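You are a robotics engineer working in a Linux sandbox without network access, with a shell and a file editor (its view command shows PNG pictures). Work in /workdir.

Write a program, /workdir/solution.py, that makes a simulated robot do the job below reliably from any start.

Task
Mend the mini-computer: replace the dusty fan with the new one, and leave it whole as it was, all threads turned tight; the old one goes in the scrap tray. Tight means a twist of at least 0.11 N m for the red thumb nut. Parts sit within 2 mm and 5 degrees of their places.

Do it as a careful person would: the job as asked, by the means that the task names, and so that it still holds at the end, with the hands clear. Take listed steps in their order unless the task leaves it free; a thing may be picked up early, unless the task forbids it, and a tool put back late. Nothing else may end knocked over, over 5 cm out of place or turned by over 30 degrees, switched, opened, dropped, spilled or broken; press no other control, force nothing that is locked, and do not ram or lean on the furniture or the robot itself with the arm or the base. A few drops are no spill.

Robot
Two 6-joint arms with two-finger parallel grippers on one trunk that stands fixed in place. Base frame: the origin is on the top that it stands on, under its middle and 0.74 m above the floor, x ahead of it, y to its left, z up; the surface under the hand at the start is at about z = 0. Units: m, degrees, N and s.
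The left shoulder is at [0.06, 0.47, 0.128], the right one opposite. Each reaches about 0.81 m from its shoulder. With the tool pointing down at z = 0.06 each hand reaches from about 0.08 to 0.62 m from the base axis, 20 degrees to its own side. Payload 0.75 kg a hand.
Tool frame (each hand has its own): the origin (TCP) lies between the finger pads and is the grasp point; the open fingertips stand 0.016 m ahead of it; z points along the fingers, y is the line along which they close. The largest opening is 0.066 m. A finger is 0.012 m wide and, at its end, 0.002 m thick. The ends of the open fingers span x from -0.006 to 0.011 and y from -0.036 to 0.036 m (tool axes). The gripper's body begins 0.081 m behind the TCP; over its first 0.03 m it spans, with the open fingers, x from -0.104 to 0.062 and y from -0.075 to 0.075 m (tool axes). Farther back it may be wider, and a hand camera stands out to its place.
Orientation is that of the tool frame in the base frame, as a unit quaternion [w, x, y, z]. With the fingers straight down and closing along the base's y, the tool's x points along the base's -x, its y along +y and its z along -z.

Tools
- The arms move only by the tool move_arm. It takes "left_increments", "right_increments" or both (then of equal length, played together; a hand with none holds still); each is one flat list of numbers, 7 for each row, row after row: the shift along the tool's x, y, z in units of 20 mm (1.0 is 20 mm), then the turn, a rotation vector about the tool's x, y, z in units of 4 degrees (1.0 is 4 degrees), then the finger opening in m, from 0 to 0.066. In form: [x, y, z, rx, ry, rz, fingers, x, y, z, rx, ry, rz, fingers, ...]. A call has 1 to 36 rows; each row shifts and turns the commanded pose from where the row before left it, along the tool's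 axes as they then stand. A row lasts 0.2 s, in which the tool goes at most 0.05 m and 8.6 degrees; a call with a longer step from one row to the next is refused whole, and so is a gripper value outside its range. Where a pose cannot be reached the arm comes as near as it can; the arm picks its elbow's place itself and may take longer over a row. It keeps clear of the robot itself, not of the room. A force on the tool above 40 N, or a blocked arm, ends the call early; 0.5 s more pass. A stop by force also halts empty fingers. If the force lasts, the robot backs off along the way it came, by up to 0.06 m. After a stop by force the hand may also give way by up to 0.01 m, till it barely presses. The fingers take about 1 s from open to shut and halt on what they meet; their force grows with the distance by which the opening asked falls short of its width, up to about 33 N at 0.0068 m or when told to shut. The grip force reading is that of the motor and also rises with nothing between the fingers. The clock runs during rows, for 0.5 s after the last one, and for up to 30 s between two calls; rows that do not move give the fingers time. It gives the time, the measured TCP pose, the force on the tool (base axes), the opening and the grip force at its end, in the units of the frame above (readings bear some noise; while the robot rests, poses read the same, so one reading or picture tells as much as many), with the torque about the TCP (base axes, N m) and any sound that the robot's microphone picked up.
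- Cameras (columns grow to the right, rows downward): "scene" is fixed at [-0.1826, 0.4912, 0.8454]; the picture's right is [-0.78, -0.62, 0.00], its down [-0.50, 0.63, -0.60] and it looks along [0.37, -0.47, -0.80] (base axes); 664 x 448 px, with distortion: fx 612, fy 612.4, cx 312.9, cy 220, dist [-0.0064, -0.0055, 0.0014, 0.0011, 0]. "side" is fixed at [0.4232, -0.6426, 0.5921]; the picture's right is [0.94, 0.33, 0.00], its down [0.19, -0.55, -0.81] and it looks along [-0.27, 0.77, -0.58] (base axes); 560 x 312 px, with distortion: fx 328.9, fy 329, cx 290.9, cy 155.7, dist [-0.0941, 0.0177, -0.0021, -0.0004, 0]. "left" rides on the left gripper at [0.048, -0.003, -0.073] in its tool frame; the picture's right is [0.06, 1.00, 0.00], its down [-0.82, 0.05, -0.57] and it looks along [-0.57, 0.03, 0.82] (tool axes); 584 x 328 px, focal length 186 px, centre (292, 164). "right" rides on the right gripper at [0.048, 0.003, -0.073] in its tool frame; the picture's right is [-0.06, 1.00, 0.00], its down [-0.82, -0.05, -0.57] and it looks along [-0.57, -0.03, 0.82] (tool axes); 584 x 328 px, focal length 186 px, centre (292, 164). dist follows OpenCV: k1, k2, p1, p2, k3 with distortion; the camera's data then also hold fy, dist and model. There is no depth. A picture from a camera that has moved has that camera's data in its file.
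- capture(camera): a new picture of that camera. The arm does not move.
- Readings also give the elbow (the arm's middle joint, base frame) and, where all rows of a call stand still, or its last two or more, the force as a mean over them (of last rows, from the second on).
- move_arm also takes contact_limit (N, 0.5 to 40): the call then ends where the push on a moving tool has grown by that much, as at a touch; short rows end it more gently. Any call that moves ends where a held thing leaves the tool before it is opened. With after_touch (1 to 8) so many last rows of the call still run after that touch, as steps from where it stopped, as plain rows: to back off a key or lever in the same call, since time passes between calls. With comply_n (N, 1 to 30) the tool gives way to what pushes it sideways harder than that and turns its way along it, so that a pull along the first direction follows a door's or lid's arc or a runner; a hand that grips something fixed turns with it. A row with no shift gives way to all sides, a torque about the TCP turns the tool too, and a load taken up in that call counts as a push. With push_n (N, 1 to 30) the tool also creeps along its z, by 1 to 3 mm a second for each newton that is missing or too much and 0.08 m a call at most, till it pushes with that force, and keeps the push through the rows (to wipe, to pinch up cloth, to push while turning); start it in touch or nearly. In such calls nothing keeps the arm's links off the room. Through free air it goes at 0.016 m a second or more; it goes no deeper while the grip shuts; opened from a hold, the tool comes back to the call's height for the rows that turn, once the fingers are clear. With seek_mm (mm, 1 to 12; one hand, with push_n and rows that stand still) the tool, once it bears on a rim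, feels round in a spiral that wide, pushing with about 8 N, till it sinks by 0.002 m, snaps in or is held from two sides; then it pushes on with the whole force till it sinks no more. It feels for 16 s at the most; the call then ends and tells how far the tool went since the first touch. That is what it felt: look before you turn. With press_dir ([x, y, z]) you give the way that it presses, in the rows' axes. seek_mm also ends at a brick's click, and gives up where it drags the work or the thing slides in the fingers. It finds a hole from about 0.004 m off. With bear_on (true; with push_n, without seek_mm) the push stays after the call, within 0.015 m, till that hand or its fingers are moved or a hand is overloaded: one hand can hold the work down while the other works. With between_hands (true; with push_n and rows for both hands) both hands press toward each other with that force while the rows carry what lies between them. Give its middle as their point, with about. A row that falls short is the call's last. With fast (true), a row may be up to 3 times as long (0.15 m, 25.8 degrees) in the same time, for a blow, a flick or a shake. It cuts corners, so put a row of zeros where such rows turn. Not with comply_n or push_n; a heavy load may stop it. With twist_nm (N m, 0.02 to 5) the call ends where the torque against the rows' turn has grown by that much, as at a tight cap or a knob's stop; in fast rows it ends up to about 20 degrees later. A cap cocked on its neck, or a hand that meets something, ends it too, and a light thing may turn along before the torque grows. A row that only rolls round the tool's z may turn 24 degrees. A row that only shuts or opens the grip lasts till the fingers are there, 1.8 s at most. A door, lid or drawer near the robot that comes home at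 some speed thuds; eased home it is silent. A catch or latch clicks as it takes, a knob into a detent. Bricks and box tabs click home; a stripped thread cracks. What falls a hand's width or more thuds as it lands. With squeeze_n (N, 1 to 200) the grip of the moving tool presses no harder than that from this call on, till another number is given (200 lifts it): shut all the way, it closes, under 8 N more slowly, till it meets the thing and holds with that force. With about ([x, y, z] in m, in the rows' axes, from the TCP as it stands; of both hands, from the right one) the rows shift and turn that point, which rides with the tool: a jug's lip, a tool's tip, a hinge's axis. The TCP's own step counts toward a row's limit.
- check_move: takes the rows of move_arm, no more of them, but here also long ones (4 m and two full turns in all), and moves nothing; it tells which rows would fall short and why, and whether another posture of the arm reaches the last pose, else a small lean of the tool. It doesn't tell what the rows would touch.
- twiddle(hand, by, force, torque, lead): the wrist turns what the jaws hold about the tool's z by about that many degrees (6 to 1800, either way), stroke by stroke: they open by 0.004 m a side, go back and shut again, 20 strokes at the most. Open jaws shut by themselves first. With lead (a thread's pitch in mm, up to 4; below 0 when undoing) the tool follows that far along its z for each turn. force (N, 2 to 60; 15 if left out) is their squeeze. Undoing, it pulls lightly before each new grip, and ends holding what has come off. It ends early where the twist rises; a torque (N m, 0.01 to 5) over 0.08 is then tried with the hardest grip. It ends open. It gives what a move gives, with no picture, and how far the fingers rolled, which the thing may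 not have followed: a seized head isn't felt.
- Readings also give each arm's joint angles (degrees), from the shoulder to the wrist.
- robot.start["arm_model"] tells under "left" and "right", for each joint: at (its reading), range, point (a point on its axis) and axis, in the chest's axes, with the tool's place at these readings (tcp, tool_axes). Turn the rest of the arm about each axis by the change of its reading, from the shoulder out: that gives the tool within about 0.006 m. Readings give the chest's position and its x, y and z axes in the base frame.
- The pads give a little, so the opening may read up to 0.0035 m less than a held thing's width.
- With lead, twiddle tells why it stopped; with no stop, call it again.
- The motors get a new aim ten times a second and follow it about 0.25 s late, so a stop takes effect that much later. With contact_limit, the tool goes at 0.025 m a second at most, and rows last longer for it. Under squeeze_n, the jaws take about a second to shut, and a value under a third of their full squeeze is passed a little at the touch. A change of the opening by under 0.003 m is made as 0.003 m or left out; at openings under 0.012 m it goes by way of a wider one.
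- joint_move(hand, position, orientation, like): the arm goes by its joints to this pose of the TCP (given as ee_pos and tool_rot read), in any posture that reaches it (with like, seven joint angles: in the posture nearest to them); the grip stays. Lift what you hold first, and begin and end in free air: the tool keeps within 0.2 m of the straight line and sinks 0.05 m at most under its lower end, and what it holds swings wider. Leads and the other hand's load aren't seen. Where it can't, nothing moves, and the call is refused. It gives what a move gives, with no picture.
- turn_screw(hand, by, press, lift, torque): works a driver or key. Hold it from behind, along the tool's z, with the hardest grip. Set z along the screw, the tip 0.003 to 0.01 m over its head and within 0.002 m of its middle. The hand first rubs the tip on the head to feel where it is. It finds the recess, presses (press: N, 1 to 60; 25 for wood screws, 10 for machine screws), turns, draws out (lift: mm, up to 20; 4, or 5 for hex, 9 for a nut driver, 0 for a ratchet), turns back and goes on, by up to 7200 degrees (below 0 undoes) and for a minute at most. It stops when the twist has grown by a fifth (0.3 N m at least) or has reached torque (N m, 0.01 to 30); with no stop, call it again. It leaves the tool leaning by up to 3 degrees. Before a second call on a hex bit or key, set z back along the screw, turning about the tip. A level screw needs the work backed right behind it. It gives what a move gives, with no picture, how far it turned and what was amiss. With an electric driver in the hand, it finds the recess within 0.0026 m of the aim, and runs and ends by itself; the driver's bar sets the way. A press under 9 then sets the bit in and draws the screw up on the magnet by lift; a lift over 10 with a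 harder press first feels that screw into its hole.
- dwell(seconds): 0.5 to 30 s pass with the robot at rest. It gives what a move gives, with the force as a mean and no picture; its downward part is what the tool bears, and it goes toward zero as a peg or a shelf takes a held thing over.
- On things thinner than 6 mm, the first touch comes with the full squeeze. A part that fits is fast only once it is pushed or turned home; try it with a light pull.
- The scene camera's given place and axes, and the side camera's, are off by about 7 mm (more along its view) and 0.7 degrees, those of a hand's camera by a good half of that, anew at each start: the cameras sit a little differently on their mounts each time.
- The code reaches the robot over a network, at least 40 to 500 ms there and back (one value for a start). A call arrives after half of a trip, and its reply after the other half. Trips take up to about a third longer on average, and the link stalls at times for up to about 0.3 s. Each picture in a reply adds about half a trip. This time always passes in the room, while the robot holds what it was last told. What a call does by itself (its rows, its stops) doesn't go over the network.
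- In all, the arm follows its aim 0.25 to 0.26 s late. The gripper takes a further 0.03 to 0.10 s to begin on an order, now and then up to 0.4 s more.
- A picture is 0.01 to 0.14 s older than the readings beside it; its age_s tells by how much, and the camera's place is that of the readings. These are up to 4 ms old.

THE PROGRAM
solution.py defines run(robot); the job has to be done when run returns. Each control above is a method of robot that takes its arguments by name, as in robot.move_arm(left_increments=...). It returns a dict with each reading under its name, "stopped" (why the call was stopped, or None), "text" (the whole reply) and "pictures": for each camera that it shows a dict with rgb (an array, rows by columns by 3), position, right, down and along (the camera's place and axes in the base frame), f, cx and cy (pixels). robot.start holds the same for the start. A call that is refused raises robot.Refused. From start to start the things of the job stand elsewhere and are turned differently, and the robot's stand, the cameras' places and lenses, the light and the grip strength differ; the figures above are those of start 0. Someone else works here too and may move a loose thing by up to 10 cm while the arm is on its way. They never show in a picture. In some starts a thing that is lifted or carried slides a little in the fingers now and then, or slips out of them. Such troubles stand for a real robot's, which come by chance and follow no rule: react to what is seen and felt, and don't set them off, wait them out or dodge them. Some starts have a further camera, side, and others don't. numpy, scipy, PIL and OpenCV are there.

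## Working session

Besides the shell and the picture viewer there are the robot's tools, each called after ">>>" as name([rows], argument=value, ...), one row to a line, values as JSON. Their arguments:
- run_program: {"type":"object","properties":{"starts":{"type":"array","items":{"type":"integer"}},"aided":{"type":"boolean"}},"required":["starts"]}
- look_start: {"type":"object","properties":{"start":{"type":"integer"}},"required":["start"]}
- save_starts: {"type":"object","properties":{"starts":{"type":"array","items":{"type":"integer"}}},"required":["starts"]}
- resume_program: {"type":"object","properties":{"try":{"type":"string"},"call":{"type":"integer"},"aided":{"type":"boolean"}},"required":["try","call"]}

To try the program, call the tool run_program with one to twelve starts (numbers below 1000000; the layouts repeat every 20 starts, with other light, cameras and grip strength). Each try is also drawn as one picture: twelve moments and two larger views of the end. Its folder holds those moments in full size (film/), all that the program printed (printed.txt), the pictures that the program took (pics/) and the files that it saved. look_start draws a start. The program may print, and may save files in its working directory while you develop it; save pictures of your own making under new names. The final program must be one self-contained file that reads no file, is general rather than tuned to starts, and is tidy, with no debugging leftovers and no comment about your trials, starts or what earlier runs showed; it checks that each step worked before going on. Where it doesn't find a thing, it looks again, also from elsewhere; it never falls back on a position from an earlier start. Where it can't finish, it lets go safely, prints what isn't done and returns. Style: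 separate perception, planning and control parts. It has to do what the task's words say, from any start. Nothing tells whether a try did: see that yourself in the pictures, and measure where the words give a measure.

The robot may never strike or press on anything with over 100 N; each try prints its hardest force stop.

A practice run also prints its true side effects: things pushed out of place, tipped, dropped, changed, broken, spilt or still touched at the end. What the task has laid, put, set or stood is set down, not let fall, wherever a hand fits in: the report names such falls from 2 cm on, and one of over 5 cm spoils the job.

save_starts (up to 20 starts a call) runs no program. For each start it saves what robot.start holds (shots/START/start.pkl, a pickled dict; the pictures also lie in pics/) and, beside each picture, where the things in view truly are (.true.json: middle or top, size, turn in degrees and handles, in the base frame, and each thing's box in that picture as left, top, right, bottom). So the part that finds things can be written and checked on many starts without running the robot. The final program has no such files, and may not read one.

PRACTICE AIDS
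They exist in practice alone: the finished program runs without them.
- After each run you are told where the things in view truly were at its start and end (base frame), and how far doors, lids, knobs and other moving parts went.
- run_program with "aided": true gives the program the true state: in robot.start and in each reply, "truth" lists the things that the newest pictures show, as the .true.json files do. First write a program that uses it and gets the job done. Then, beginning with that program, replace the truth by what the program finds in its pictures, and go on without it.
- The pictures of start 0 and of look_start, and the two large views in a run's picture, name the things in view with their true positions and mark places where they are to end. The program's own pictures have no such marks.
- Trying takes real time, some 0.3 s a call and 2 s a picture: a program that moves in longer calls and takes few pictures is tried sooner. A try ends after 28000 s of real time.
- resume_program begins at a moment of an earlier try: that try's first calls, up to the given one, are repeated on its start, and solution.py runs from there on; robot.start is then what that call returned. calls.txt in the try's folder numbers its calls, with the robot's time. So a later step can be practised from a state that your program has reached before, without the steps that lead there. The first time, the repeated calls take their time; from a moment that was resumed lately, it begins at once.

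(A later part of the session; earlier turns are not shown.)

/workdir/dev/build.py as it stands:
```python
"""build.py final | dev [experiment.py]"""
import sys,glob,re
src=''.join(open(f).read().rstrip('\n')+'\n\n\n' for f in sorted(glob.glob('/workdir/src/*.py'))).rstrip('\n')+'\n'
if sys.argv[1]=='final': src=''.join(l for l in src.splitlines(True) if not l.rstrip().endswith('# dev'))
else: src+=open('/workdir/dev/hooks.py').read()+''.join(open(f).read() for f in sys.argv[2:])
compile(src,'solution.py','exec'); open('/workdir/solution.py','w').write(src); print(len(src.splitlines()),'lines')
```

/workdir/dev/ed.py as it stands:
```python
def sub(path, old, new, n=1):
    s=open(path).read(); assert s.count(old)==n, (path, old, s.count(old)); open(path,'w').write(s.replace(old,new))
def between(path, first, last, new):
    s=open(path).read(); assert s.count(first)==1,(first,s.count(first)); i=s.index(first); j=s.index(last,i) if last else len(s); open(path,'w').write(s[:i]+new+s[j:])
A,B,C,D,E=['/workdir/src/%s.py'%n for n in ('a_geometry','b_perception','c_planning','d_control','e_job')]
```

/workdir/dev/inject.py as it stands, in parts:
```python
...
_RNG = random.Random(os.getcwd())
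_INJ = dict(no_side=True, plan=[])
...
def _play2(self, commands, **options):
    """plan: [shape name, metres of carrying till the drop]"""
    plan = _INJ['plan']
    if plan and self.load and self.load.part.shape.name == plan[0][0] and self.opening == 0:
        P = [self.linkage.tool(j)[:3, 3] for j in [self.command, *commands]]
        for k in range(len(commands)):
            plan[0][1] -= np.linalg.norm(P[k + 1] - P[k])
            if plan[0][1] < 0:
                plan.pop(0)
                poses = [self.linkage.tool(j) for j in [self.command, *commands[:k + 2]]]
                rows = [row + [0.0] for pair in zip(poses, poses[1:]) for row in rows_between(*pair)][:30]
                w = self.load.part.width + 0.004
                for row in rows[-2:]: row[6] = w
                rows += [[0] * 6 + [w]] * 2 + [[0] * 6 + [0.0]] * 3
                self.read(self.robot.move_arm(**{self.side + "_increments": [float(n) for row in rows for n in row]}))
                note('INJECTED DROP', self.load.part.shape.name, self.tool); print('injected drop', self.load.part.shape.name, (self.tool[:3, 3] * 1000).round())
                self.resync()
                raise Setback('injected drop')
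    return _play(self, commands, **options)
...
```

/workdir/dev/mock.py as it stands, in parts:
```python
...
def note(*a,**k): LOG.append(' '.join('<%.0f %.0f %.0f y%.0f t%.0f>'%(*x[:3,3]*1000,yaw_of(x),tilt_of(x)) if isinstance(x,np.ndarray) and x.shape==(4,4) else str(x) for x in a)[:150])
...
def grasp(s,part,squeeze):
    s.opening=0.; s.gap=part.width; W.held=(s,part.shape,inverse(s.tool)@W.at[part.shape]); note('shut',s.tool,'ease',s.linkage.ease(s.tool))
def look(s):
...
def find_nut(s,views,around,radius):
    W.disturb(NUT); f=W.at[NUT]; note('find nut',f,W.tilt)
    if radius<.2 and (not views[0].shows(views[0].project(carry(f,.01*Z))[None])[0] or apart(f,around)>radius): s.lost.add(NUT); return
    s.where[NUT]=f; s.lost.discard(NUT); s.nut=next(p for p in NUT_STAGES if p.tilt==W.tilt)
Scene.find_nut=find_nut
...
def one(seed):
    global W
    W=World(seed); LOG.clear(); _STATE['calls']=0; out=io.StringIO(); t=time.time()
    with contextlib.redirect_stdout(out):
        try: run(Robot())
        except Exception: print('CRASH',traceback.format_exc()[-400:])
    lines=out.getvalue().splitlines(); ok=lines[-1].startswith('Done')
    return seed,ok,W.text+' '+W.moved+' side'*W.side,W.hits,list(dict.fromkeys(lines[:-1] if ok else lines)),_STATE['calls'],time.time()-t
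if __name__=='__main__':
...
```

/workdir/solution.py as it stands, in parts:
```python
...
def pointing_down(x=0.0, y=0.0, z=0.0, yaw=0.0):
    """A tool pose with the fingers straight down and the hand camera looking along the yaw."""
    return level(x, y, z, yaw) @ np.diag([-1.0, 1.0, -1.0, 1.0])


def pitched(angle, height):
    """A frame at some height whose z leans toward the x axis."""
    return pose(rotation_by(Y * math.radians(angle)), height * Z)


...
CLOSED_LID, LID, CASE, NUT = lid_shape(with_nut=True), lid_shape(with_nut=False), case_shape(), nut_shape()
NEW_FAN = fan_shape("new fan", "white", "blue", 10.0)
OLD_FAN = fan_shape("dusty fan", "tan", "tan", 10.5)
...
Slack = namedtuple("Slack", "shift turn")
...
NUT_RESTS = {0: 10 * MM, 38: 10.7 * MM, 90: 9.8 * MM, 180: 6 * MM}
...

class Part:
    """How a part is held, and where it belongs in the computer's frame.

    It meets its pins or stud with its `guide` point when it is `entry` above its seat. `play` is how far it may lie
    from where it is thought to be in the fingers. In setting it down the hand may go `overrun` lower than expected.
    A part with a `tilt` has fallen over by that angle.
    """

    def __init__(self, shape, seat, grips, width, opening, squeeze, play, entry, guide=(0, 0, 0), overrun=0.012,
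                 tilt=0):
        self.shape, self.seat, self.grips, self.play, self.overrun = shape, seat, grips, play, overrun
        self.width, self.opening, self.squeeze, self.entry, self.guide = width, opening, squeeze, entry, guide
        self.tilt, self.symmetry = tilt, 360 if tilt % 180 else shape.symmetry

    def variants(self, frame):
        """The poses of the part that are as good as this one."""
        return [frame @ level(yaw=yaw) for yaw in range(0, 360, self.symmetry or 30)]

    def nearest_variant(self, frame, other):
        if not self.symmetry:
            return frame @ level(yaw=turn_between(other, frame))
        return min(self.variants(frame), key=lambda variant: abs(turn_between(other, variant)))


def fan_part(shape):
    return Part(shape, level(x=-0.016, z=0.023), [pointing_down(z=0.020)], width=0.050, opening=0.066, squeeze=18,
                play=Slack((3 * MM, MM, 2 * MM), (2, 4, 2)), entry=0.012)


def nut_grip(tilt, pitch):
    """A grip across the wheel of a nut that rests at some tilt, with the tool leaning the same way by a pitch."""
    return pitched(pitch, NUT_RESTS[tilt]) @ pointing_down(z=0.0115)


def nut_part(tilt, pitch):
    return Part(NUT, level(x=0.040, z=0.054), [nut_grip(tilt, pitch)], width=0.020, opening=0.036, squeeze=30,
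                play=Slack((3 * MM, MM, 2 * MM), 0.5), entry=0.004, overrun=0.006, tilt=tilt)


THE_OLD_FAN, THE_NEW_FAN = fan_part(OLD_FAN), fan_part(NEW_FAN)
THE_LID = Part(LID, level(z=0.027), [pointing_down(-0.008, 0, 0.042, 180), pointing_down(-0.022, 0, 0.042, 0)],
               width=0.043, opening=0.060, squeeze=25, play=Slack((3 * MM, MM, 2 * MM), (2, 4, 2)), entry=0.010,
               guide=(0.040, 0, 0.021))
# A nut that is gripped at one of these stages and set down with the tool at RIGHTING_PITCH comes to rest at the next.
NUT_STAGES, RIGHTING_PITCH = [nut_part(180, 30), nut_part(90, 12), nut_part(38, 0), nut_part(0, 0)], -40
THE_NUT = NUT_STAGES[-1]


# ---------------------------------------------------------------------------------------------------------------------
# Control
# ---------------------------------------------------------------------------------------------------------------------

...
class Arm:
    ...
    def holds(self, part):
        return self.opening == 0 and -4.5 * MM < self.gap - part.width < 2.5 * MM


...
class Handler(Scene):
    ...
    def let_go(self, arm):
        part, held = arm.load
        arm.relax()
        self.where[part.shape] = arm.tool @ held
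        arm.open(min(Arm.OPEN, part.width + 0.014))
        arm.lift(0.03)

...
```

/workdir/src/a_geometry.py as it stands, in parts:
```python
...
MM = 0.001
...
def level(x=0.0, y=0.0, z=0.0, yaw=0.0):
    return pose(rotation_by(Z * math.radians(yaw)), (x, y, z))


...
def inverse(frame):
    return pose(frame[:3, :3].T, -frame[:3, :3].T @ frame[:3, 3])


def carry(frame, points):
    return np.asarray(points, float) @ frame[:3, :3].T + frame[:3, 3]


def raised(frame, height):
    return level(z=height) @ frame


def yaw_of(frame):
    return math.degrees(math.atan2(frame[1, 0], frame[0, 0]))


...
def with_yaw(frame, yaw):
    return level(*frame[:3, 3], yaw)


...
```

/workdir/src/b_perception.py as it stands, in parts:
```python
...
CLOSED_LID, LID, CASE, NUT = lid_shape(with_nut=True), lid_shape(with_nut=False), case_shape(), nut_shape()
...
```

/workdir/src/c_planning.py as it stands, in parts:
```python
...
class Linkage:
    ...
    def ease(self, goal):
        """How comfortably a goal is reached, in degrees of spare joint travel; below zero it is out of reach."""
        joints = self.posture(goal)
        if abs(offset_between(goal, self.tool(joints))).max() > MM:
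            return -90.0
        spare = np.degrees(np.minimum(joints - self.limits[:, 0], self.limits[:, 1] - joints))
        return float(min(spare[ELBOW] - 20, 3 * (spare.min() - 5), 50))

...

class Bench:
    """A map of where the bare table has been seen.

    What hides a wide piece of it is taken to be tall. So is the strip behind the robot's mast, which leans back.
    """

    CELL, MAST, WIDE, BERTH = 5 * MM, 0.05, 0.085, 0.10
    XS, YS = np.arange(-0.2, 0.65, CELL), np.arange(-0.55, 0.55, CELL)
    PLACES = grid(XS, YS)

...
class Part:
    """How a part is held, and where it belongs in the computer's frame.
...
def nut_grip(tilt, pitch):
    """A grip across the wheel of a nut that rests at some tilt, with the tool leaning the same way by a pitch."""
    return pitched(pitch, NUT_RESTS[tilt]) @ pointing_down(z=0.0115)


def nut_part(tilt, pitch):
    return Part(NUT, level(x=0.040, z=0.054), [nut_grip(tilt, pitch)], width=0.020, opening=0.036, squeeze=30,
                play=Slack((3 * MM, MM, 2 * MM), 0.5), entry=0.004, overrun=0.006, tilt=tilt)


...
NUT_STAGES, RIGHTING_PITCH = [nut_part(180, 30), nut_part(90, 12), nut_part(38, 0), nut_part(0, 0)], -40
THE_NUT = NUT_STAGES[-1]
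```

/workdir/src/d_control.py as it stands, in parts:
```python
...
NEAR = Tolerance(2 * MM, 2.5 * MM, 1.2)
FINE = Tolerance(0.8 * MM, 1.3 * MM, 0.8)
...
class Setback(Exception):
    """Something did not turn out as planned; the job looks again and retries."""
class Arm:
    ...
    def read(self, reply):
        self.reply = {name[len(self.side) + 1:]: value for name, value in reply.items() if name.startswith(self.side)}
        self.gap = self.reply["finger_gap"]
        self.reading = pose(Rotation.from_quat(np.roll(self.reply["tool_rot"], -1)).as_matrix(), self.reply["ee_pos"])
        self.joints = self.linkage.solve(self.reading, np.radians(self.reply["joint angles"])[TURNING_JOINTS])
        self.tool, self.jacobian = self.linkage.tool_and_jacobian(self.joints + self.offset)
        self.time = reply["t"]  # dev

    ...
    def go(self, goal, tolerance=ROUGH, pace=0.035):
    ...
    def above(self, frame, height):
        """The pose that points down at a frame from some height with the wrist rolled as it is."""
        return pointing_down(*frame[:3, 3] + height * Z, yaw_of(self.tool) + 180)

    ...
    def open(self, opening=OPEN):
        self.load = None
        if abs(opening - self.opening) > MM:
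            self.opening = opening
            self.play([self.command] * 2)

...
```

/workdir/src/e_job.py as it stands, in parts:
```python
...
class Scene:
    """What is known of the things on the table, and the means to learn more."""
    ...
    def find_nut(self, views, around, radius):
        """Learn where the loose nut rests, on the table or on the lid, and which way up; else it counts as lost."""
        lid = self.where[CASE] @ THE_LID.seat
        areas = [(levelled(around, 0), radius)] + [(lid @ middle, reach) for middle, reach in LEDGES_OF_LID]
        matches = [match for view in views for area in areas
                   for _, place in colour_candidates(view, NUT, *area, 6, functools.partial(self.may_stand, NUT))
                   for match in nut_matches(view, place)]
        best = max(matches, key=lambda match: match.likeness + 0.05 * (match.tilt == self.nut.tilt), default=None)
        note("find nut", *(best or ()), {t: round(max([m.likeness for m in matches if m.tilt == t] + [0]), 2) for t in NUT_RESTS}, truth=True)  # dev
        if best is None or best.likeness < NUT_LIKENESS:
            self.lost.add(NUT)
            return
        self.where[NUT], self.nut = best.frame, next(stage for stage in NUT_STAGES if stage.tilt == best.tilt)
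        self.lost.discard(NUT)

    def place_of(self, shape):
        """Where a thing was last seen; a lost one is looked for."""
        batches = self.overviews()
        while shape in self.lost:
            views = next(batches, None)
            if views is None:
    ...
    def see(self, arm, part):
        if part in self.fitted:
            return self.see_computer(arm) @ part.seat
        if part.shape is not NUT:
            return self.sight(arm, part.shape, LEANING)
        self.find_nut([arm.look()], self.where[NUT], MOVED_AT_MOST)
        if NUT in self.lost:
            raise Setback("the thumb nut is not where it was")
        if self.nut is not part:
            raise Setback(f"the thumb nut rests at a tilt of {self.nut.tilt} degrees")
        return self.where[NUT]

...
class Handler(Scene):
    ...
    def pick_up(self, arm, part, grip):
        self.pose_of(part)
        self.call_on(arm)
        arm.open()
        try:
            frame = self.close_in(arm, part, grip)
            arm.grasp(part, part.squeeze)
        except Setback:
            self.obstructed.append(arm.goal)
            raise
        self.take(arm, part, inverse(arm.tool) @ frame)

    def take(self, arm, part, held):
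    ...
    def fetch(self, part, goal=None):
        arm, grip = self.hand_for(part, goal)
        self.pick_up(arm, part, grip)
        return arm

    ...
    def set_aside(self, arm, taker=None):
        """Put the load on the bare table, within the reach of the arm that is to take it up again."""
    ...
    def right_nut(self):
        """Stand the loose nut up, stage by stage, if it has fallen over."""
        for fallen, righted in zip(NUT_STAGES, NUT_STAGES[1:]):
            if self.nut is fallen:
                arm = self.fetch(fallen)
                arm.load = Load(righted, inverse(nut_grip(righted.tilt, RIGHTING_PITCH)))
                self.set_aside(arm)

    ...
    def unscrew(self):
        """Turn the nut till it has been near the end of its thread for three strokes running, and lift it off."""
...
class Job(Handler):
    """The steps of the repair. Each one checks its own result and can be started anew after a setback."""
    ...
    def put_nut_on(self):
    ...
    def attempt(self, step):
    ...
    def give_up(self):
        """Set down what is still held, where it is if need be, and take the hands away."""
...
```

```bash
cd /workdir && python3 - <<'E'
exec(open('/workdir/dev/ed.py').read())
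sub(C,'''class Bench:
''','''def facing_wall(shape, frame, place):
    """How far a place lies from the nearest wall of a thing, and the place turned to face that wall."""
    point, half = carry(inverse(frame), place[:3, 3])[:2], shape.size[:2] / 2 - 8 * MM
    way = np.clip(point, -half, half) - point
    return np.linalg.norm(way) - 8 * MM, with_yaw(place, yaw_of(frame) + math.degrees(math.atan2(way[1], way[0])))


class Bench:
''')
sub(C,'''def nut_part(tilt, pitch):
    return Part(NUT, level(x=0.040, z=0.054), [nut_grip(tilt, pitch)], width=0.020, opening=0.036, squeeze=30,''',
'''def nut_part(tilt, pitch, width=0.020):
    return Part(NUT, level(x=0.040, z=0.054), [nut_grip(tilt, pitch)], width=width, opening=0.036, squeeze=30,''')
sub(C,'''THE_NUT = NUT_STAGES[-1]
''','''THE_NUT = NUT_STAGES[-1]
# A nut that rests close to the computer's wall, whichever way up, is gripped with the tool leaning away from the wall.
CORNERED_NUT = nut_part(90, -20, width=0.0185)
''')
sub(E,'''        self.where[NUT], self.nut = best.frame, next(stage for stage in NUT_STAGES if stage.tilt == best.tilt)
        self.lost.discard(NUT)
''','''        self.lost.discard(NUT)
        room, facing = facing_wall(CASE, self.where[CASE], best.frame)
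        if best.frame[2, 3] < MM and room < (0.048 if self.nut is CORNERED_NUT else 0.043):
            self.where[NUT], self.nut = facing, CORNERED_NUT
        else:
            self.where[NUT], self.nut = best.frame, next(stage for stage in NUT_STAGES if stage.tilt == best.tilt)
''')
sub(E,'''            raise Setback(f"the thumb nut rests at a tilt of {self.nut.tilt} degrees")''','''            raise Setback("the thumb nut rests in another way than expected")''')
sub(E,'''        except Setback:
            self.obstructed.append(arm.goal)
            raise
''','''        except Setback:
            if part.shape is not NUT or part is self.nut:
                self.obstructed.append(arm.goal)
            raise
''')
sub(E,'''        """Stand the loose nut up, stage by stage, if it has fallen over."""
''','''        """Take the loose nut out into the open if it is cornered, and stand it up, stage by stage, if it has fallen."""
        if self.nut is CORNERED_NUT:
            self.set_aside(self.fetch(CORNERED_NUT))
''')
M='/workdir/dev/mock.py'
sub(M,"s.nut=next(p for p in NUT_STAGES if p.tilt==W.tilt)","s.nut=next(p for p in NUT_STAGES if p.tilt==W.tilt); W.room=min(getattr(W,'room',1),facing_wall(CASE,W.at[CASE],f)[0] if not W.moved else 1)")
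sub(M,"return seed,ok,W.text+' '+W.moved","return seed,ok,'room %.3f '%getattr(W,'room',1)+W.text+' '+W.moved")
E
time python3 dev/mock.py 0 60; python3 -c "
import pickle,numpy as np
R=pickle.load(open('/workdir/dev/mock.pkl','rb')); print(sorted(float(r[2].split()[1]) for r in R))"
```

```text
21 ok room 0.223 case (238 54 -21) leaf (450 120 -1) scrap (150 242 -92) fan (392 -156 130) moved thumb nut to (-11 302) tilt 0 yaw -128 {'leaflet': (np.float64(0.051), 'fit_new_fan', (np.float64(394.0), np.float64(-152.0), np.float64(28.0)))} 
28 ok room 0.085 case (163 -14 -100) leaf (503 47 -4) scrap (295 214 -74) fan (377 -242 31) moved lid to (43 -176) side {'leaflet': (np.float64(0.027), 'fit_new_fan', (np.float64(386.0), np.float64(-238.0), np.float64(36.0)))} 
44 ok room 0.084 ROUND case (188 -31 102) leaf (-232 76 -178) scrap (-19 -228 115) fan (-49 92 -96)  side {'mast': (np.float64(0.018), 'fit_new_fan', (np.float64(-50.0), np.float64(87.0), np.float64(27.0)))} 
done 60 of 60 with hits 6 setbacks 16 cpu 9.008753275871277
[0.064, 0.07, 0.077, 0.077, 0.078, 0.078, 0.079, 0.079, 0.079, 0.08, 0.08, 0.08, 0.08, 0.08, 0.081, 0.081, 0.081, 0.081, 0.081, 0.081, 0.081, 0.082, 0.084, 0.084, 0.084, 0.084, 0.084, 0.085, 0.085, 0.085, 0.085, 0.086, 0.086, 0.087, 0.087, 0.087, 0.087, 0.088, 0.089, 0.09, 0.091, 0.092, 0.093, 0.096, 0.099, 0.103, 0.103, 0.113, 0.12, 0.139, 0.167, 0.2, 0.223, 0.24, 0.265, 0.268, 0.299, 0.315, 0.326, 1.0]
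real	4m33.179s
user	8m52.066s
sys	0m3.203s
```

```bash
cd /workdir && cat > dev/x46.py <<'E'


_find = Scene.find_nut
def _find2(self, views, around, radius):
    _find(self, views, around, radius)
    t = next((t for t in _STATE['truth'] if 'nut' in t['name']), None)
    note('   true nut', t and (t['centre'], t['tilt']), 'CORNERED' * (self.nut is CORNERED_NUT))
Scene.find_nut = _find2
def experiment(robot):
    job = Job(robot)
    if not job.attempt(job.survey): return
    arm = job.unscrew()
    for _ in range(100):
        yaw = _RNG.choice([0, 0, 90, 180, 270]); half = (.065, .058) if yaw % 180 == 0 else (.058, .065)
        place = job.where[CASE] @ level(yaw=yaw) @ level(half[0] + _RNG.uniform(.006, .02), _RNG.uniform(-1, 1) * half[1])
        goal = arm.above(place, .088)
        if arm.linkage.ease(goal) > 8 and np.linalg.norm(place[:2, 3]) > .125: break
    arm.go(arm.above(place, .105)); arm.go(goal, NEAR)
    _INJ['plan'] = [['thumb nut', 0.0005]]
    def step():
        if _INJ['plan']: arm.go(raised(goal, .006), FINE)
        job.put_nut_on()
    step.__name__ = 'put'
    for s in (step, job.withdraw):
        if not job.attempt(s): print('FAILED'); job.give_up(); return
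    print('ok')
E
python3 dev/build.py dev dev/inject.py dev/x46.py
```

```text
1891 lines
```

>>> run_program(starts=[20,21,23,25,26,27,28,29,31,34,37,39], aided=true)

```text
start 20: the program ran to its end; ended at 335 s after 168 calls; force stops 0; side effects: none; picture: runs/047_start20/film.png
truly, at the start (base frame, m): mini-computer middle [0.189, 0.007, 0.029], turned -31.0 degrees; new fan middle [0.368, -0.213, 0.014], turned -68.0 degrees; finned lid middle [0.189, 0.007, 0.046], turned -31.0 degrees; red thumb nut middle [0.223, -0.014, 0.058], turned -31.0 degrees; scrap top [0.265, 0.32, 0.004], turned -103.0 degrees; scrap tray middle [0.265, 0.32, 0.014], turned -103.0 degrees; mini-computer leaflet middle [0.52, 0.062, 0.133], turned -89.0 degrees; new parts tray middle [0.292, -0.18, 0.008], turned -76.0 degrees
truly, at the end (base frame, m): mini-computer middle [0.19, 0.011, 0.029], turned -27.0 degrees; new fan middle [0.368, -0.213, 0.014], turned -68.0 degrees; finned lid middle [0.19, 0.011, 0.046], turned -27.0 degrees; red thumb nut middle [0.225, -0.007, 0.062], turned -127.0 degrees; scrap top [0.265, 0.32, 0.004], turned -103.0 degrees; scrap tray middle [0.265, 0.32, 0.014], turned -103.0 degrees; new parts tray middle [0.292, -0.18, 0.008], turned -76.0 degrees; mended phone middle [0.218, -0.75, 0.008], turned -84.0 degrees; mini-computer leaflet middle [0.52, 0.062, 0.133], turned -89.0 degrees
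injected drop thumb nut [275.  -5.  92.]
put: injected drop
put: the thumb nut rests in another way than expected
ok

start 21: the program ran to its end; ended at 395 s after 229 calls; force stops 0; side effects: none; picture: runs/047_start21/film.png
truly, at the start (base frame, m): mini-computer middle [0.196, -0.032, 0.029], turned -100.0 degrees; new fan middle [0.25, -0.27, 0.012], turned 97.0 degrees; finned lid middle [0.196, -0.032, 0.046], turned -100.0 degrees; red thumb nut middle [0.189, -0.072, 0.058], turned -100.0 degrees; scrap top [0.32, 0.33, 0.004], turned -77.0 degrees; mini-computer leaflet middle [0.511, 0.006, 0.133], turned -91.0 degrees; new parts tray middle [0.255, -0.195, 0.008], turned -90.0 degrees; scrap tray middle [0.32, 0.33, 0.014], turned -77.0 degrees
truly, at the end (base frame, m): mini-computer middle [0.195, -0.036, 0.029], turned -100.0 degrees; new fan middle [0.25, -0.27, 0.012], turned 97.0 degrees; finned lid middle [0.195, -0.036, 0.046], turned -100.0 degrees; red thumb nut middle [0.272, -0.008, 0.009], turned -12.0 degrees; scrap top [0.32, 0.33, 0.004], turned -77.0 degrees; scrap tray middle [0.32, 0.33, 0.014], turned -77.0 degrees; new parts tray middle [0.255, -0.195, 0.008], turned -90.0 degrees; mended phone middle [0.218, -0.75, 0.008], turned -84.0 degrees
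injected drop thumb nut [280. -27.  93.]
put: injected drop
put: the thumb nut rests in another way than expected
put: the fingers missed the thumb nut
put: the fingers missed the thumb nut
put: the fingers missed the thumb nut
put: the fingers missed the thumb nut
put: the fingers missed the thumb nut
put: the fingers missed the thumb nut
put: the fingers missed the thumb nut
put: the fingers missed the thumb nut
put: the fingers missed the thumb nut
put: the fingers missed the thumb nut
FAILED

start 23: the program ran to its end; ended at 311 s after 167 calls; force stops 0; side effects: none; picture: runs/047_start23/film.png
truly, at the start (base frame, m): mini-computer middle [0.133, 0.079, 0.029], turned -93.0 degrees; new fan middle [0.29, -0.259, 0.015], turned 89.0 degrees; finned lid middle [0.133, 0.079, 0.046], turned -93.0 degrees; red thumb nut middle [0.131, 0.039, 0.058], turned -93.0 degrees; scrap top [0.198, 0.283, 0.004], turned -90.0 degrees; mini-computer leaflet middle [0.425, 0.005, 0.133], turned -90.0 degrees; new parts tray middle [0.244, -0.23, 0.008], turned -96.0 degrees; scrap tray middle [0.198, 0.283, 0.014], turned -90.0 degrees
truly, at the end (base frame, m): mini-computer middle [0.134, 0.08, 0.029], turned -93.0 degrees; new fan middle [0.29, -0.259, 0.015], turned 89.0 degrees; finned lid middle [0.134, 0.08, 0.046], turned -93.0 degrees; red thumb nut middle [0.132, 0.04, 0.062], turned -175.0 degrees; scrap top [0.198, 0.283, 0.004], turned -90.0 degrees; scrap tray middle [0.198, 0.283, 0.014], turned -90.0 degrees; new parts tray middle [0.244, -0.23, 0.008], turned -96.0 degrees; mini-computer leaflet middle [0.425, 0.005, 0.133], turned -90.0 degrees
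injected drop thumb nut [188.  -2.  94.]
put: injected drop
put: the thumb nut rests in another way than expected
put: the thumb nut rests in another way than expected
ok

start 25: the program ran to its end; ended at 297 s after 150 calls; force stops 0; side effects: none; picture: runs/047_start25/film.png
truly, at the start (base frame, m): mini-computer middle [0.19, -0.066, 0.029], turned -50.0 degrees; new fan middle [0.365, -0.25, 0.014], turned 122.0 degrees; finned lid middle [0.19, -0.066, 0.046], turned -50.0 degrees; red thumb nut middle [0.216, -0.096, 0.058], turned -50.0 degrees; scrap top [0.374, 0.223, 0.004], turned -96.0 degrees; scrap tray middle [0.374, 0.223, 0.014], turned -96.0 degrees; mini-computer leaflet middle [0.563, 0.124, 0.133], turned -87.0 degrees; new parts tray middle [0.399, -0.236, 0.008], turned -66.0 degrees
truly, at the end (base frame, m): mini-computer middle [0.19, -0.068, 0.029], turned -52.0 degrees; new fan middle [0.365, -0.25, 0.014], turned 122.0 degrees; finned lid middle [0.19, -0.068, 0.046], turned -52.0 degrees; red thumb nut middle [0.215, -0.1, 0.062], turned 167.0 degrees; scrap top [0.374, 0.223, 0.004], turned -96.0 degrees; new parts tray middle [0.399, -0.236, 0.008], turned -66.0 degrees; scrap tray middle [0.374, 0.223, 0.014], turned -96.0 degrees; mini-computer leaflet middle [0.563, 0.124, 0.133], turned -87.0 degrees; mended phone middle [0.268, -0.8, 0.008], turned -84.0 degrees
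injected drop thumb nut [ 257. -134.   97.]
put: injected drop
put: the thumb nut rests in another way than expected
put: the thumb nut rests in another way than expected
ok

start 26: the program ran to its end; ended at 453 s after 224 calls; force stops 0; side effects: none; picture: runs/047_start26/film.png
truly, at the start (base frame, m): mini-computer middle [0.156, -0.037, 0.029], turned -55.0 degrees; new fan middle [0.305, -0.32, 0.016], turned 66.0 degrees; finned lid middle [0.156, -0.037, 0.046], turned -55.0 degrees; red thumb nut middle [0.178, -0.07, 0.058], turned -55.0 degrees; scrap top [0.351, 0.31, 0.004], turned -96.0 degrees; new parts tray middle [0.354, -0.268, 0.008], turned -88.0 degrees; mini-computer leaflet middle [0.544, -0.036, 0.133], turned -89.0 degrees; scrap tray middle [0.351, 0.31, 0.014], turned -96.0 degrees
truly, at the end (base frame, m): mini-computer middle [0.156, -0.038, 0.029], turned -56.0 degrees; new fan middle [0.305, -0.32, 0.016], turned 66.0 degrees; finned lid middle [0.156, -0.038, 0.046], turned -56.0 degrees; red thumb nut middle [0.179, -0.071, 0.062], turned 50.0 degrees; scrap top [0.351, 0.31, 0.004], turned -96.0 degrees; scrap tray middle [0.351, 0.31, 0.014], turned -96.0 degrees; new parts tray middle [0.354, -0.268, 0.008], turned -88.0 degrees; mended phone middle [0.268, -0.8, 0.008], turned -84.0 degrees
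injected drop thumb nut [ 111. -106.   95.]
put: injected drop
put: the thumb nut rests in another way than expected
put: the thumb nut rests in another way than expected
put: the thumb nut does not sit properly
ok

start 27: the program ran to its end; ended at 407 s after 223 calls; force stops 0; side effects: none; picture: runs/047_start27/film.png
truly, at the start (base frame, m): mini-computer middle [0.203, 0.014, 0.029], turned 61.0 degrees; new fan middle [0.093, 0.287, 0.013], turned 104.0 degrees; finned lid middle [0.203, 0.014, 0.046], turned 61.0 degrees; red thumb nut middle [0.223, 0.049, 0.058], turned 61.0 degrees; scrap top [0.04, -0.24, 0.004], turned 116.0 degrees; new parts tray middle [0.017, 0.291, 0.008], turned 78.0 degrees; scrap tray middle [0.04, -0.24, 0.014], turned 116.0 degrees
truly, at the end (base frame, m): mini-computer middle [0.204, 0.014, 0.029], turned 61.0 degrees; new fan middle [0.093, 0.287, 0.013], turned 104.0 degrees; finned lid middle [0.203, 0.014, 0.046], turned 61.0 degrees; red thumb nut middle [0.223, 0.049, 0.062], turned 83.0 degrees; scrap top [0.04, -0.24, 0.004], turned 116.0 degrees; scrap tray middle [0.04, -0.24, 0.014], turned 116.0 degrees; new parts tray middle [0.017, 0.291, 0.008], turned 78.0 degrees; travel adaptor middle [0.282, 0.8, 0.011], turned 82.0 degrees
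injected drop thumb nut [157.  88.  94.]
put: injected drop
put: the thumb nut rests in another way than expected
ok

start 28: the program ran to its end; ended at 517 s after 270 calls; force stops 0; side effects: none; picture: runs/047_start28/film.png
truly, at the start (base frame, m): mini-computer middle [0.338, -0.018, 0.029], turned -98.0 degrees; new fan middle [0.37, -0.308, 0.019], turned 130.0 degrees; finned lid middle [0.338, -0.018, 0.046], turned -98.0 degrees; red thumb nut middle [0.332, -0.058, 0.058], turned -98.0 degrees; scrap top [0.337, 0.298, 0.004], turned -96.0 degrees; mini-computer leaflet middle [0.559, -0.021, 0.133], turned -89.0 degrees; scrap tray middle [0.337, 0.298, 0.014], turned -96.0 degrees; new parts tray middle [0.339, -0.27, 0.008], turned -102.0 degrees
truly, at the end (base frame, m): mini-computer middle [0.337, -0.02, 0.029], turned -99.0 degrees; new fan middle [0.37, -0.308, 0.019], turned 130.0 degrees; finned lid middle [0.337, -0.02, 0.046], turned -99.0 degrees; red thumb nut middle [0.331, -0.059, 0.062], turned 25.0 degrees; scrap top [0.337, 0.298, 0.004], turned -96.0 degrees; scrap tray middle [0.337, 0.298, 0.014], turned -96.0 degrees; new parts tray middle [0.339, -0.27, 0.008], turned -102.0 degrees; mended phone middle [0.268, -0.8, 0.008], turned -84.0 degrees
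injected drop thumb nut [259. -73.  97.]
put: injected drop
put: the thumb nut is not where it was
put: the thumb nut rests in another way than expected
ok

start 29: the program ran to its end; ended at 98 s after 57 calls; force stops 0; side effects: pc nut is still touched; picture: runs/047_start29/film.png
truly, at the start (base frame, m): mini-computer middle [0.366, 0.042, 0.029], turned -107.0 degrees; new fan middle [0.38, -0.293, 0.019], turned 75.0 degrees; finned lid middle [0.366, 0.042, 0.046], turned -107.0 degrees; red thumb nut middle [0.355, 0.004, 0.058], turned -107.0 degrees; scrap top [0.309, 0.262, 0.004], turned -88.0 degrees; scrap tray middle [0.309, 0.262, 0.014], turned -88.0 degrees; new parts tray middle [0.335, -0.282, 0.008], turned -65.0 degrees; mini-computer leaflet middle [0.558, -0.016, 0.133], turned -90.0 degrees
truly, at the end (base frame, m): mini-computer middle [0.371, 0.043, 0.029], turned -105.0 degrees; new fan middle [0.38, -0.293, 0.019], turned 75.0 degrees; finned lid middle [0.37, 0.043, 0.046], turned -105.0 degrees; red thumb nut middle [0.361, 0.005, 0.06], turned 100.0 degrees; scrap top [0.309, 0.262, 0.004], turned -88.0 degrees; mini-computer leaflet middle [0.558, -0.016, 0.133], turned -90.0 degrees; scrap tray middle [0.309, 0.262, 0.014], turned -88.0 degrees; new parts tray middle [0.335, -0.282, 0.008], turned -65.0 degrees
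 **options)
  File "solution.py", line 1015, in play
    raise Setback(f"the {self.side} arm stopped short: {reply['stopped'] or 'out of reach'}")
<run_path>.Setback: the right arm stopped short: stopped in row 7 (right hand): the held thing left the tool; the commanded pose is now the measured one

start 31: the program ran to its end; ended at 263 s after 143 calls; force stops 0; side effects: none; picture: runs/047_start31/film.png
truly, at the start (base frame, m): mini-computer middle [0.341, 0.072, 0.029], turned -78.0 degrees; new fan middle [0.357, -0.305, 0.019], turned 80.0 degrees; finned lid middle [0.341, 0.072, 0.046], turned -78.0 degrees; red thumb nut middle [0.349, 0.033, 0.058], turned -78.0 degrees; scrap top [0.34, 0.277, 0.004], turned -85.0 degrees; scrap tray middle [0.34, 0.277, 0.014], turned -85.0 degrees; new parts tray middle [0.373, -0.275, 0.008], turned -88.0 degrees; mini-computer leaflet middle [0.569, -0.016, 0.133], turned -93.0 degrees
truly, at the end (base frame, m): mini-computer middle [0.341, 0.072, 0.029], turned -78.0 degrees; new fan middle [0.357, -0.305, 0.019], turned 80.0 degrees; finned lid middle [0.341, 0.072, 0.046], turned -78.0 degrees; red thumb nut middle [0.349, 0.032, 0.062], turned -7.0 degrees; scrap top [0.34, 0.277, 0.004], turned -85.0 degrees; scrap tray middle [0.34, 0.277, 0.014], turned -85.0 degrees; new parts tray middle [0.373, -0.275, 0.008], turned -88.0 degrees
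injected drop thumb nut [278. 130.  97.]
put: injected drop
ok

start 34: the program ran to its end; ended at 300 s after 159 calls; force stops 0; side effects: none; picture: runs/047_start34/film.png
truly, at the start (base frame, m): mini-computer middle [0.213, 0.081, 0.029], turned -150.0 degrees; new fan middle [0.371, -0.234, 0.014], turned -69.0 degrees; finned lid middle [0.213, 0.081, 0.046], turned -150.0 degrees; red thumb nut middle [0.178, 0.061, 0.058], turned -150.0 degrees; scrap top [0.304, 0.326, 0.004], turned -109.0 degrees; mini-computer leaflet middle [0.518, 0.086, 0.133], turned -93.0 degrees; new parts tray middle [0.311, -0.191, 0.008], turned -112.0 degrees; scrap tray middle [0.304, 0.326, 0.014], turned -109.0 degrees
truly, at the end (base frame, m): mini-computer middle [0.212, 0.082, 0.029], turned -150.0 degrees; new fan middle [0.371, -0.234, 0.014], turned -69.0 degrees; finned lid middle [0.212, 0.083, 0.046], turned -150.0 degrees; red thumb nut middle [0.178, 0.062, 0.062], turned 6.0 degrees; scrap top [0.304, 0.326, 0.004], turned -109.0 degrees; scrap tray middle [0.304, 0.326, 0.014], turned -109.0 degrees; new parts tray middle [0.311, -0.191, 0.008], turned -112.0 degrees; mended phone middle [0.218, -0.75, 0.008], turned -84.0 degrees; mini-computer leaflet middle [0.518, 0.086, 0.133], turned -93.0 degrees
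injected drop thumb nut [175.   8.  93.]
put: injected drop
put: the thumb nut rests in another way than expected
put: the thumb nut rests in another way than expected
ok

start 37: the program ran to its end; ended at 231 s after 115 calls; force stops 0; side effects: none; picture: runs/047_start37/film.png
truly, at the start (base frame, m): mini-computer middle [0.189, 0.041, 0.029], turned -143.0 degrees; new fan middle [0.356, -0.316, 0.016], turned -156.0 degrees; finned lid middle [0.189, 0.041, 0.046], turned -143.0 degrees; red thumb nut middle [0.157, 0.017, 0.058], turned -143.0 degrees; scrap top [0.341, 0.287, 0.004], turned -74.0 degrees; mini-computer leaflet middle [0.523, -0.074, 0.133], turned -92.0 degrees; new parts tray middle [0.305, -0.269, 0.008], turned -85.0 degrees; scrap tray middle [0.341, 0.287, 0.014], turned -74.0 degrees
truly, at the end (base frame, m): mini-computer middle [0.188, 0.042, 0.029], turned -144.0 degrees; new fan middle [0.356, -0.316, 0.016], turned -156.0 degrees; finned lid middle [0.188, 0.042, 0.046], turned -144.0 degrees; red thumb nut middle [0.042, -0.041, 0.01], turned 6.0 degrees; scrap top [0.341, 0.287, 0.004], turned -74.0 degrees; scrap tray middle [0.341, 0.287, 0.014], turned -74.0 degrees; new parts tray middle [0.305, -0.269, 0.008], turned -85.0 degrees; mini-computer leaflet middle [0.523, -0.074, 0.133], turned -92.0 degrees; module tray middle [0.26, -0.317, -0.194], turned -90.0 degrees; mended phone middle [0.218, -0.8, 0.008], turned -84.0 degrees
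injected drop thumb nut [147. -20.  98.]
put: injected drop
put: the thumb nut rests in another way than expected
put: the left arm stopped short: out of reach
put: the left arm stopped short: out of reach
put: the left arm stopped short: out of reach
put: the left arm stopped short: out of reach
put: the left arm stopped short: out of reach
put: the left arm stopped short: out of reach
put: the left arm stopped short: out of reach
put: the left arm stopped short: out of reach
put: the left arm stopped short: out of reach
put: the left arm stopped short: out of reach
FAILED

start 39: the program ran to its end; ended at 491 s after 237 calls; force stops 0; side effects: none; picture: runs/047_start39/film.png
truly, at the start (base frame, m): mini-computer middle [0.241, -0.045, 0.029], turned -71.0 degrees; new fan middle [0.368, -0.152, 0.013], turned -158.0 degrees; finned lid middle [0.241, -0.045, 0.046], turned -71.0 degrees; red thumb nut middle [0.255, -0.083, 0.058], turned -71.0 degrees; scrap top [0.258, 0.323, 0.004], turned -76.0 degrees; new parts tray middle [0.321, -0.225, 0.008], turned -89.0 degrees; mini-computer leaflet middle [0.529, -0.003, 0.133], turned -89.0 degrees; scrap tray middle [0.258, 0.323, 0.014], turned -76.0 degrees
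truly, at the end (base frame, m): mini-computer middle [0.241, -0.046, 0.029], turned -71.0 degrees; new fan middle [0.368, -0.152, 0.013], turned -158.0 degrees; finned lid middle [0.241, -0.046, 0.046], turned -71.0 degrees; red thumb nut middle [0.254, -0.084, 0.062], turned -51.0 degrees; scrap top [0.258, 0.323, 0.004], turned -76.0 degrees; scrap tray middle [0.258, 0.323, 0.014], turned -76.0 degrees; new parts tray middle [0.321, -0.225, 0.008], turned -89.0 degrees
injected drop thumb nut [155. -38.  95.]
put: injected drop
put: the thumb nut rests in another way than expected
put: the thumb nut rests in another way than expected
put: the thumb nut is not where it was
put: the thumb nut lies out of the right arm's reach
ok
```

```bash
cd /workdir && show(){ grep -E "$2" runs/$1/out.txt | awk '/INJECTED/{f=1} f' | sed 's/np.float[0-9]*(\([-0-9.]*\))/\1/g; s/ t0.0,0.0//' | awk '/true nut/{printf " TRUE %s %s %s %s %s", $5,$6,$7,$8,$9; next} {printf "\n%s", substr($0,1,150)}' | head -$3; }; show 047_start21 "find nut|true nut|INJECTED|shut" 30; echo; for s in 20 23 25 26 34 39; do echo -n "$s: "; awk '/INJECTED/{f=1} f' runs/047_start$s/out.txt | grep shut | cut -d' ' -f4 | tr '\n' ' '; echo; done; show 047_start26 "INJECTED|sits|placed|held|SETBACK|seated" 40 | tail -22; echo; tail -12 runs/047_start29/out.txt | cut -c1-200 | head -3; grep -B12 -m1 "left the tool" runs/047_start29/out.txt | cut -c1-220
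```

```text
77 141 INJECTED DROP thumb nut <280.4 -26.8 93.1 y-129.6 t0.0,0.2>
82 147 find nut 0.66 38 <277.4 -18.7 0.0 y138.0> {0: 0.49, 38: 0.66, 90: 0.46, 180: 0.46} v13 TRUE ([0.272, -0.013, 0.009], 36) CORNERED
85 153 find nut 0.67 90 <276.7 -19.5 0.0 y156.0> {0: 0.64, 38: 0.72, 90: 0.67, 180: 0.64} v14 TRUE ([0.272, -0.013, 0.009], 36) CORNERED
87 156 find nut 0.72 38 <276.2 -19.5 0.0 y138.0> {0: 0.59, 38: 0.72, 90: 0.63, 180: 0.6} v15 TRUE ([0.272, -0.013, 0.009], 36) CORNERED
89 160 find nut 0.73 38 <276.6 -19.0 0.0 y132.0> {0: 0.57, 38: 0.73, 90: 0.61, 180: 0.57} v16 TRUE ([0.272, -0.013, 0.009], 36) CORNERED
93 167 shut 21.30 32.30 [280.51 -19.76  21.18]
98 175 find nut 0.79 38 <277.3 -19.3 0.0 y138.0> {0: 0.66, 38: 0.79, 90: 0.7, 180: 0.66} v17 TRUE ([0.271, -0.012, 0.009], 37) CORNERED
100 178 find nut 0.73 38 <276.7 -19.0 0.0 y144.0> {0: 0.59, 38: 0.73, 90: 0.63, 180: 0.6} v18 TRUE ([0.271, -0.012, 0.009], 37) CORNERED
102 182 find nut 0.73 38 <276.4 -19.2 0.0 y138.0> {0: 0.52, 38: 0.73, 90: 0.6, 180: 0.54} v19 TRUE ([0.271, -0.012, 0.009], 37) CORNERED
107 190 shut 21.30 32.30 [280.06 -18.82  21.74]
112 198 find nut 0.79 38 <277.5 -18.1 0.0 y138.0> {0: 0.65, 38: 0.79, 90: 0.69, 180: 0.66} v20 TRUE ([0.272, -0.012, 0.009], 37) CORNERED
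114 202 find nut 0.71 38 <276.6 -18.2 0.0 y132.0> {0: 0.58, 38: 0.71, 90: 0.61, 180: 0.58} v21 TRUE ([0.272, -0.012, 0.009], 37) CORNERED
116 205 find nut 0.78 38 <276.3 -18.2 0.0 y138.0> {0: 0.52, 38: 0.78, 90: 0.6, 180: 0.55} v22 TRUE ([0.272, -0.012, 0.009], 37) CORNERED
124 218 shut 21.50 32.00 [280.17 -18.14  20.58]
129 226 find nut 0.76 38 <276.4 -17.9 0.0 y150.0> {0: 0.66, 38: 0.76, 90: 0.71, 180: 0.66} v23 TRUE ([0.271, -0.011, 0.009], 40) CORNERED
131 229 find nut 0.71 38 <276.1 -17.7 0.0 y138.0> {0: 0.55, 38: 0.71, 90: 0.58, 180: 0.55} v24 TRUE ([0.271, -0.011, 0.009], 40) CORNERED
133 232 find nut 0.79 38 <275.8 -17.7 0.0 y144.0> {0: 0.5, 38: 0.79, 90: 0.58, 180: 0.52} v25 TRUE ([0.271, -0.011, 0.009], 40) CORNERED
137 239 shut 21.00 32.10 [279.67 -18.13  20.19]
142 247 find nut 0.64 38 <278.5 -16.2 0.0 y-30.0> {0: 0.62, 38: 0.64, 90: 0.53, 180: 0.59} v26 TRUE ([0.272, -0.01, 0.009], 37) CORNERED
144 250 find nut 0.79 38 <277.5 -16.8 0.0 y138.0> {0: 0.55, 38: 0.79, 90: 0.61, 180: 0.57} v27 TRUE ([0.272, -0.01, 0.009], 37) CORNERED
146 253 find nut 0.76 38 <276.9 -16.4 0.0 y138.0> {0: 0.55, 38: 0.76, 90: 0.61, 180: 0.56} v28 TRUE ([0.272, -0.01, 0.009], 37) CORNERED
150 260 shut 21.30 32.30 [281.04 -17.42  21.4 ]
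155 268 find nut 0.73 38 <278.1 -17.0 0.0 y138.0> {0: 0.64, 38: 0.73, 90: 0.65, 180: 0.66} v29 TRUE ([0.272, -0.01, 0.009], 37) CORNERED
157 272 find nut 0.81 38 <277.3 -17.5 0.0 y138.0> {0: 0.59, 38: 0.81, 90: 0.63, 180: 0.59} v30 TRUE ([0.272, -0.01, 0.009], 37) CORNERED
159 275 find nut 0.80 38 <277.4 -17.1 0.0 y138.0> {0: 0.55, 38: 0.8, 90: 0.6, 180: 0.54} v31 TRUE ([0.272, -0.01, 0.009], 37) CORNERED
166 286 shut 21.30 32.10 [281.38 -17.2   21.15]
171 294 find nut 0.61 0 <277.1 -17.0 0.0 y0.0> {0: 0.61, 38: 0.61, 90: 0.54, 180: 0.58} v32 TRUE ([0.272, -0.01, 0.009], 37) CORNERED
173 298 find nut 0.72 38 <276.7 -16.6 0.0 y138.0> {0: 0.58, 38: 0.72, 90: 0.63, 180: 0.57} v33 TRUE ([0.272, -0.01, 0.009], 37) CORNERED
175 301 find nut 0.78 38 <277.4 -17.5 0.0 y138.0> {0: 0.53, 38: 0.78, 90: 0.62, 180: 0.55} v34 TRUE ([0.272, -0.01, 0.009], 37) CORNERED

20: 18.40 18.70 
23: 18.90 18.50 
25: 18.60 18.90 
26: 18.60 18.60 18.60 
34: 18.60 18.60 
39: 18.60 18.30 18.60 
84 159 INJECTED DROP thumb nut <110.9 -105.6 95.2 y-125.3 t0.1,0.2>
85 160 SETBACK injected drop
89 165 SETBACK the thumb nut rests in another way than expected
120 225 SETBACK the thumb nut rests in another way than expected
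146 279 held thumb nut 1.00 59 <1.0 -0.1 20.6 y-0.1 t0.1,0.1>
148 286 held thumb nut 1.00 59 <0.8 -0.1 20.9 y-0.1 t0.1,0.0>
150 288 held thumb nut 0.98 58 <0.9 -0.1 20.7 y-0.1 t0.1,-0.0>
152 290 held thumb nut 0.97 58 <1.1 -0.1 20.4 y-0.1 t0.1,-0.0>
154 302 seated at 74.42
158 308 placed <40.4 0.1 53.6 y-66.9 t-0.6,-0.3>
161 312 held thumb nut 1.00 60 <1.3 -0.1 20.1 y-0.1 t0.1,0.0>
161 312 sits thumb nut <-0.3 0.5 2.1 y-0.0>
162 317 SETBACK the thumb nut does not sit properly
167 334 held thumb nut 1.00 60 <1.1 -0.1 20.4 y-0.1 t0.1,-0.0>
201 402 held thumb nut 1.00 60 <0.6 -0.1 20.7 y0.5 t0.1,-0.3>
203 409 held thumb nut 1.00 60 <0.3 -0.1 21.1 y0.5 t0.1,-0.4>
205 411 held thumb nut 1.00 60 <0.5 -0.1 20.9 y0.5 t0.1,-0.4>
207 413 held thumb nut 0.97 57 <0.7 -0.1 20.6 y0.5 t0.1,-0.5>
210 430 seated at 74.61
214 435 placed <40.5 -0.1 53.8 y-67.5 t-0.3,-0.9>
217 440 held thumb nut 0.98 57 <1.3 -0.0 20.2 y0.5 t0.1,-0.3>
217 440 sits thumb nut <-0.2 0.3 -0.0 y-0.0>
    arm.roll(-STROKE)
    ~~~~~~~~^^^^^^^^^
  File "solution.py", line 1098, in roll
42 71 shut 19.00 15.90 [351.6    4.49  74.33]
43 74 roll -320 -0.01 -0.89 18.60
45 79 roll 320.35 -0.01 0.69 35.60
46 79 see lid 1.00 138 <363.0 40.6 26.8 y-107.1 t0.0,0.1> v6
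46 79 nut 0.93 <39.9 -0.0 51.9 y-0.0 t-0.0,0.0>
48 82 shut 19.20 12.70 [351.44   2.75  71.21]
49 86 roll -320 -0.06 -0.99 19.20
51 91 roll 320.51 0.01 0.48 36.20
52 91 see lid 1.00 148 <363.3 40.5 26.9 y-107.3 t0.0,-0.0> v7
52 91 nut 0.93 <39.9 0.0 52.4 y-0.0 t0.0,-0.0>
53 92 r go 1 [351.43   2.34  73.92] err [ 0.21 -0.5   0.75  0.07  0.15  0.25] fz [2.6]  cj [-0.19 -1.77 -0.3   0.21  0.23 -0.61]
55 95 shut 18.80 12.20 [352.02   5.15  78.73]
56 97 t: 97.4 | right joints allow a turn about the tool's z of: [130.0, -210.0] | stopped in row 7 (right hand): the held thing left the tool; the commanded pose is now the measured one
```

```bash
cd /workdir && grep -n "width" src/*.py dev/mock.py dev/inject.py | cut -c1-170 && python3 - <<'E'
exec(open('/workdir/dev/ed.py').read())
between(C,"class Part:","    def variants(self, frame):",'''class Part:
    """How a part is held, and where it belongs in the computer's frame.

    It meets its pins or stud with its `guide` point when it is `entry` above its seat. The opening of the fingers
    reads between its two `gaps` while they hold it, and `play` is how far it may lie from where it is thought to be
    in them. In setting it down the hand may go `overrun` lower than expected. A part with a `tilt` has fallen over.
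    """

    def __init__(self, shape, seat, grips, gaps, opening, squeeze, play, entry, guide=(0, 0, 0), overrun=0.012, tilt=0):
        self.shape, self.seat, self.grips, self.play, self.overrun = shape, seat, grips, play, overrun
        self.gaps, self.opening, self.squeeze, self.entry, self.guide = gaps, opening, squeeze, entry, guide
        self.tilt, self.symmetry = tilt, 360 if tilt % 180 else shape.symmetry

''')
between(C,"def fan_part(shape):",None,'''def fan_part(shape):
    return Part(shape, level(x=-0.016, z=0.023), [pointing_down(z=0.020)], gaps=(0.0455, 0.0525), opening=0.066,
                squeeze=18, play=Slack((3 * MM, MM, 2 * MM), (2, 4, 2)), entry=0.012)


def nut_grip(tilt, pitch):
    """A grip across the wheel of a nut that rests at some tilt, with the tool leaning the same way by a pitch."""
    return pitched(pitch, NUT_RESTS[tilt]) @ pointing_down(z=0.0115)


def nut_part(tilt, pitch, gaps=(0.0155, 0.0225)):
    return Part(NUT, level(x=0.040, z=0.054), [nut_grip(tilt, pitch)], gaps, opening=0.036, squeeze=30,
                play=Slack((3 * MM, MM, 2 * MM), 0.5), entry=0.004, overrun=0.006, tilt=tilt)


THE_OLD_FAN, THE_NEW_FAN = fan_part(OLD_FAN), fan_part(NEW_FAN)
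THE_LID = Part(LID, level(z=0.027), [pointing_down(-0.008, 0, 0.042, 180), pointing_down(-0.022, 0, 0.042, 0)],
               gaps=(0.0385, 0.0455), opening=0.060, squeeze=25, play=Slack((3 * MM, MM, 2 * MM), (2, 4, 2)),
               entry=0.010, guide=(0.040, 0, 0.021))

# A nut that is gripped at one of these stages and set down with the tool at RIGHTING_PITCH comes to rest at the next.
NUT_STAGES, RIGHTING_PITCH = [nut_part(180, 30), nut_part(90, 12), nut_part(38, 0), nut_part(0, 0)], -40
THE_NUT = NUT_STAGES[-1]

# A nut that rests close to the computer's wall, whichever way up, is gripped with the tool leaning away from the wall.
CORNERED_NUT = nut_part(90, -20, gaps=(0.013, 0.024))
''')
sub(D,"-4.5 * MM < self.gap - part.width < 2.5 * MM","part.gaps[0] < self.gap < part.gaps[1]")
sub(E,"part.width + 0.014","part.gaps[1] + 0.0115")
sub('/workdir/dev/mock.py',"s.gap=part.width;","s.gap=np.mean(part.gaps);")
sub('/workdir/dev/inject.py',"self.load.part.width + 0.004","self.load.part.gaps[1] + 0.0015")
E
python3 dev/build.py final && awk 'length>120' solution.py; python3 -m pyflakes solution.py 2>&1 | head; NUT=1 python3 dev/mock.py 100 108; cp solution.py final_048.py; rm -rf src_048; cp -r src src_048; md5sum solution.py
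```

```text
src/c_planning.py:240:    def __init__(self, shape, seat, grips, width, opening, squeeze, play, entry, guide=(0, 0, 0), overrun=0.012,
src/c_planning.py:243:        self.width, self.opening, self.squeeze, self.entry, self.guide = width, opening, squeeze, entry, guide
src/c_planning.py:257:    return Part(shape, level(x=-0.016, z=0.023), [pointing_down(z=0.020)], width=0.050, opening=0.066, squeeze=18,
src/c_planning.py:266:def nut_part(tilt, pitch, width=0.020):
src/c_planning.py:267:    return Part(NUT, level(x=0.040, z=0.054), [nut_grip(tilt, pitch)], width=width, opening=0.036, squeeze=30,
src/c_planning.py:273:               width=0.043, opening=0.060, squeeze=25, play=Slack((3 * MM, MM, 2 * MM), (2, 4, 2)), entry=0.010,
src/c_planning.py:279:CORNERED_NUT = nut_part(90, -20, width=0.0185)
src/d_control.py:289:        return self.opening == 0 and -4.5 * MM < self.gap - part.width < 2.5 * MM
src/e_job.py:265:        arm.open(min(Arm.OPEN, part.width + 0.014))
dev/mock.py:5:cv2.setNumThreads(1); np.set_printoptions(precision=3,suppress=True,linewidth=200)
dev/mock.py:93:    s.opening=0.; s.gap=part.width; W.held=(s,part.shape,inverse(s.tool)@W.at[part.shape]); note('shut',s.tool,'ease',s.linkage.ease(s.tool))
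dev/inject.py:24:                w = self.load.part.width + 0.004
1744 lines
python3.13: No module named pyflakes
104 FAILED room 0.081 case (221 76 85) leaf (531 -42 -3) scrap (249 303 -67) fan (234 -272 -14) moved thumb nut to (191 -130) tilt 38 yaw -109 {} ['put_nut_on: the thumb nut rests in another way than expected', 'put_nut_on: the right arm cannot reach there', 'Not done: put nut on, tighten nut, withdraw']
done 7 of 8 with hits 0 setbacks 6 cpu 12.847709715366364
f2a02932d2446410f3a14ff28e9f65ab  solution.py
```

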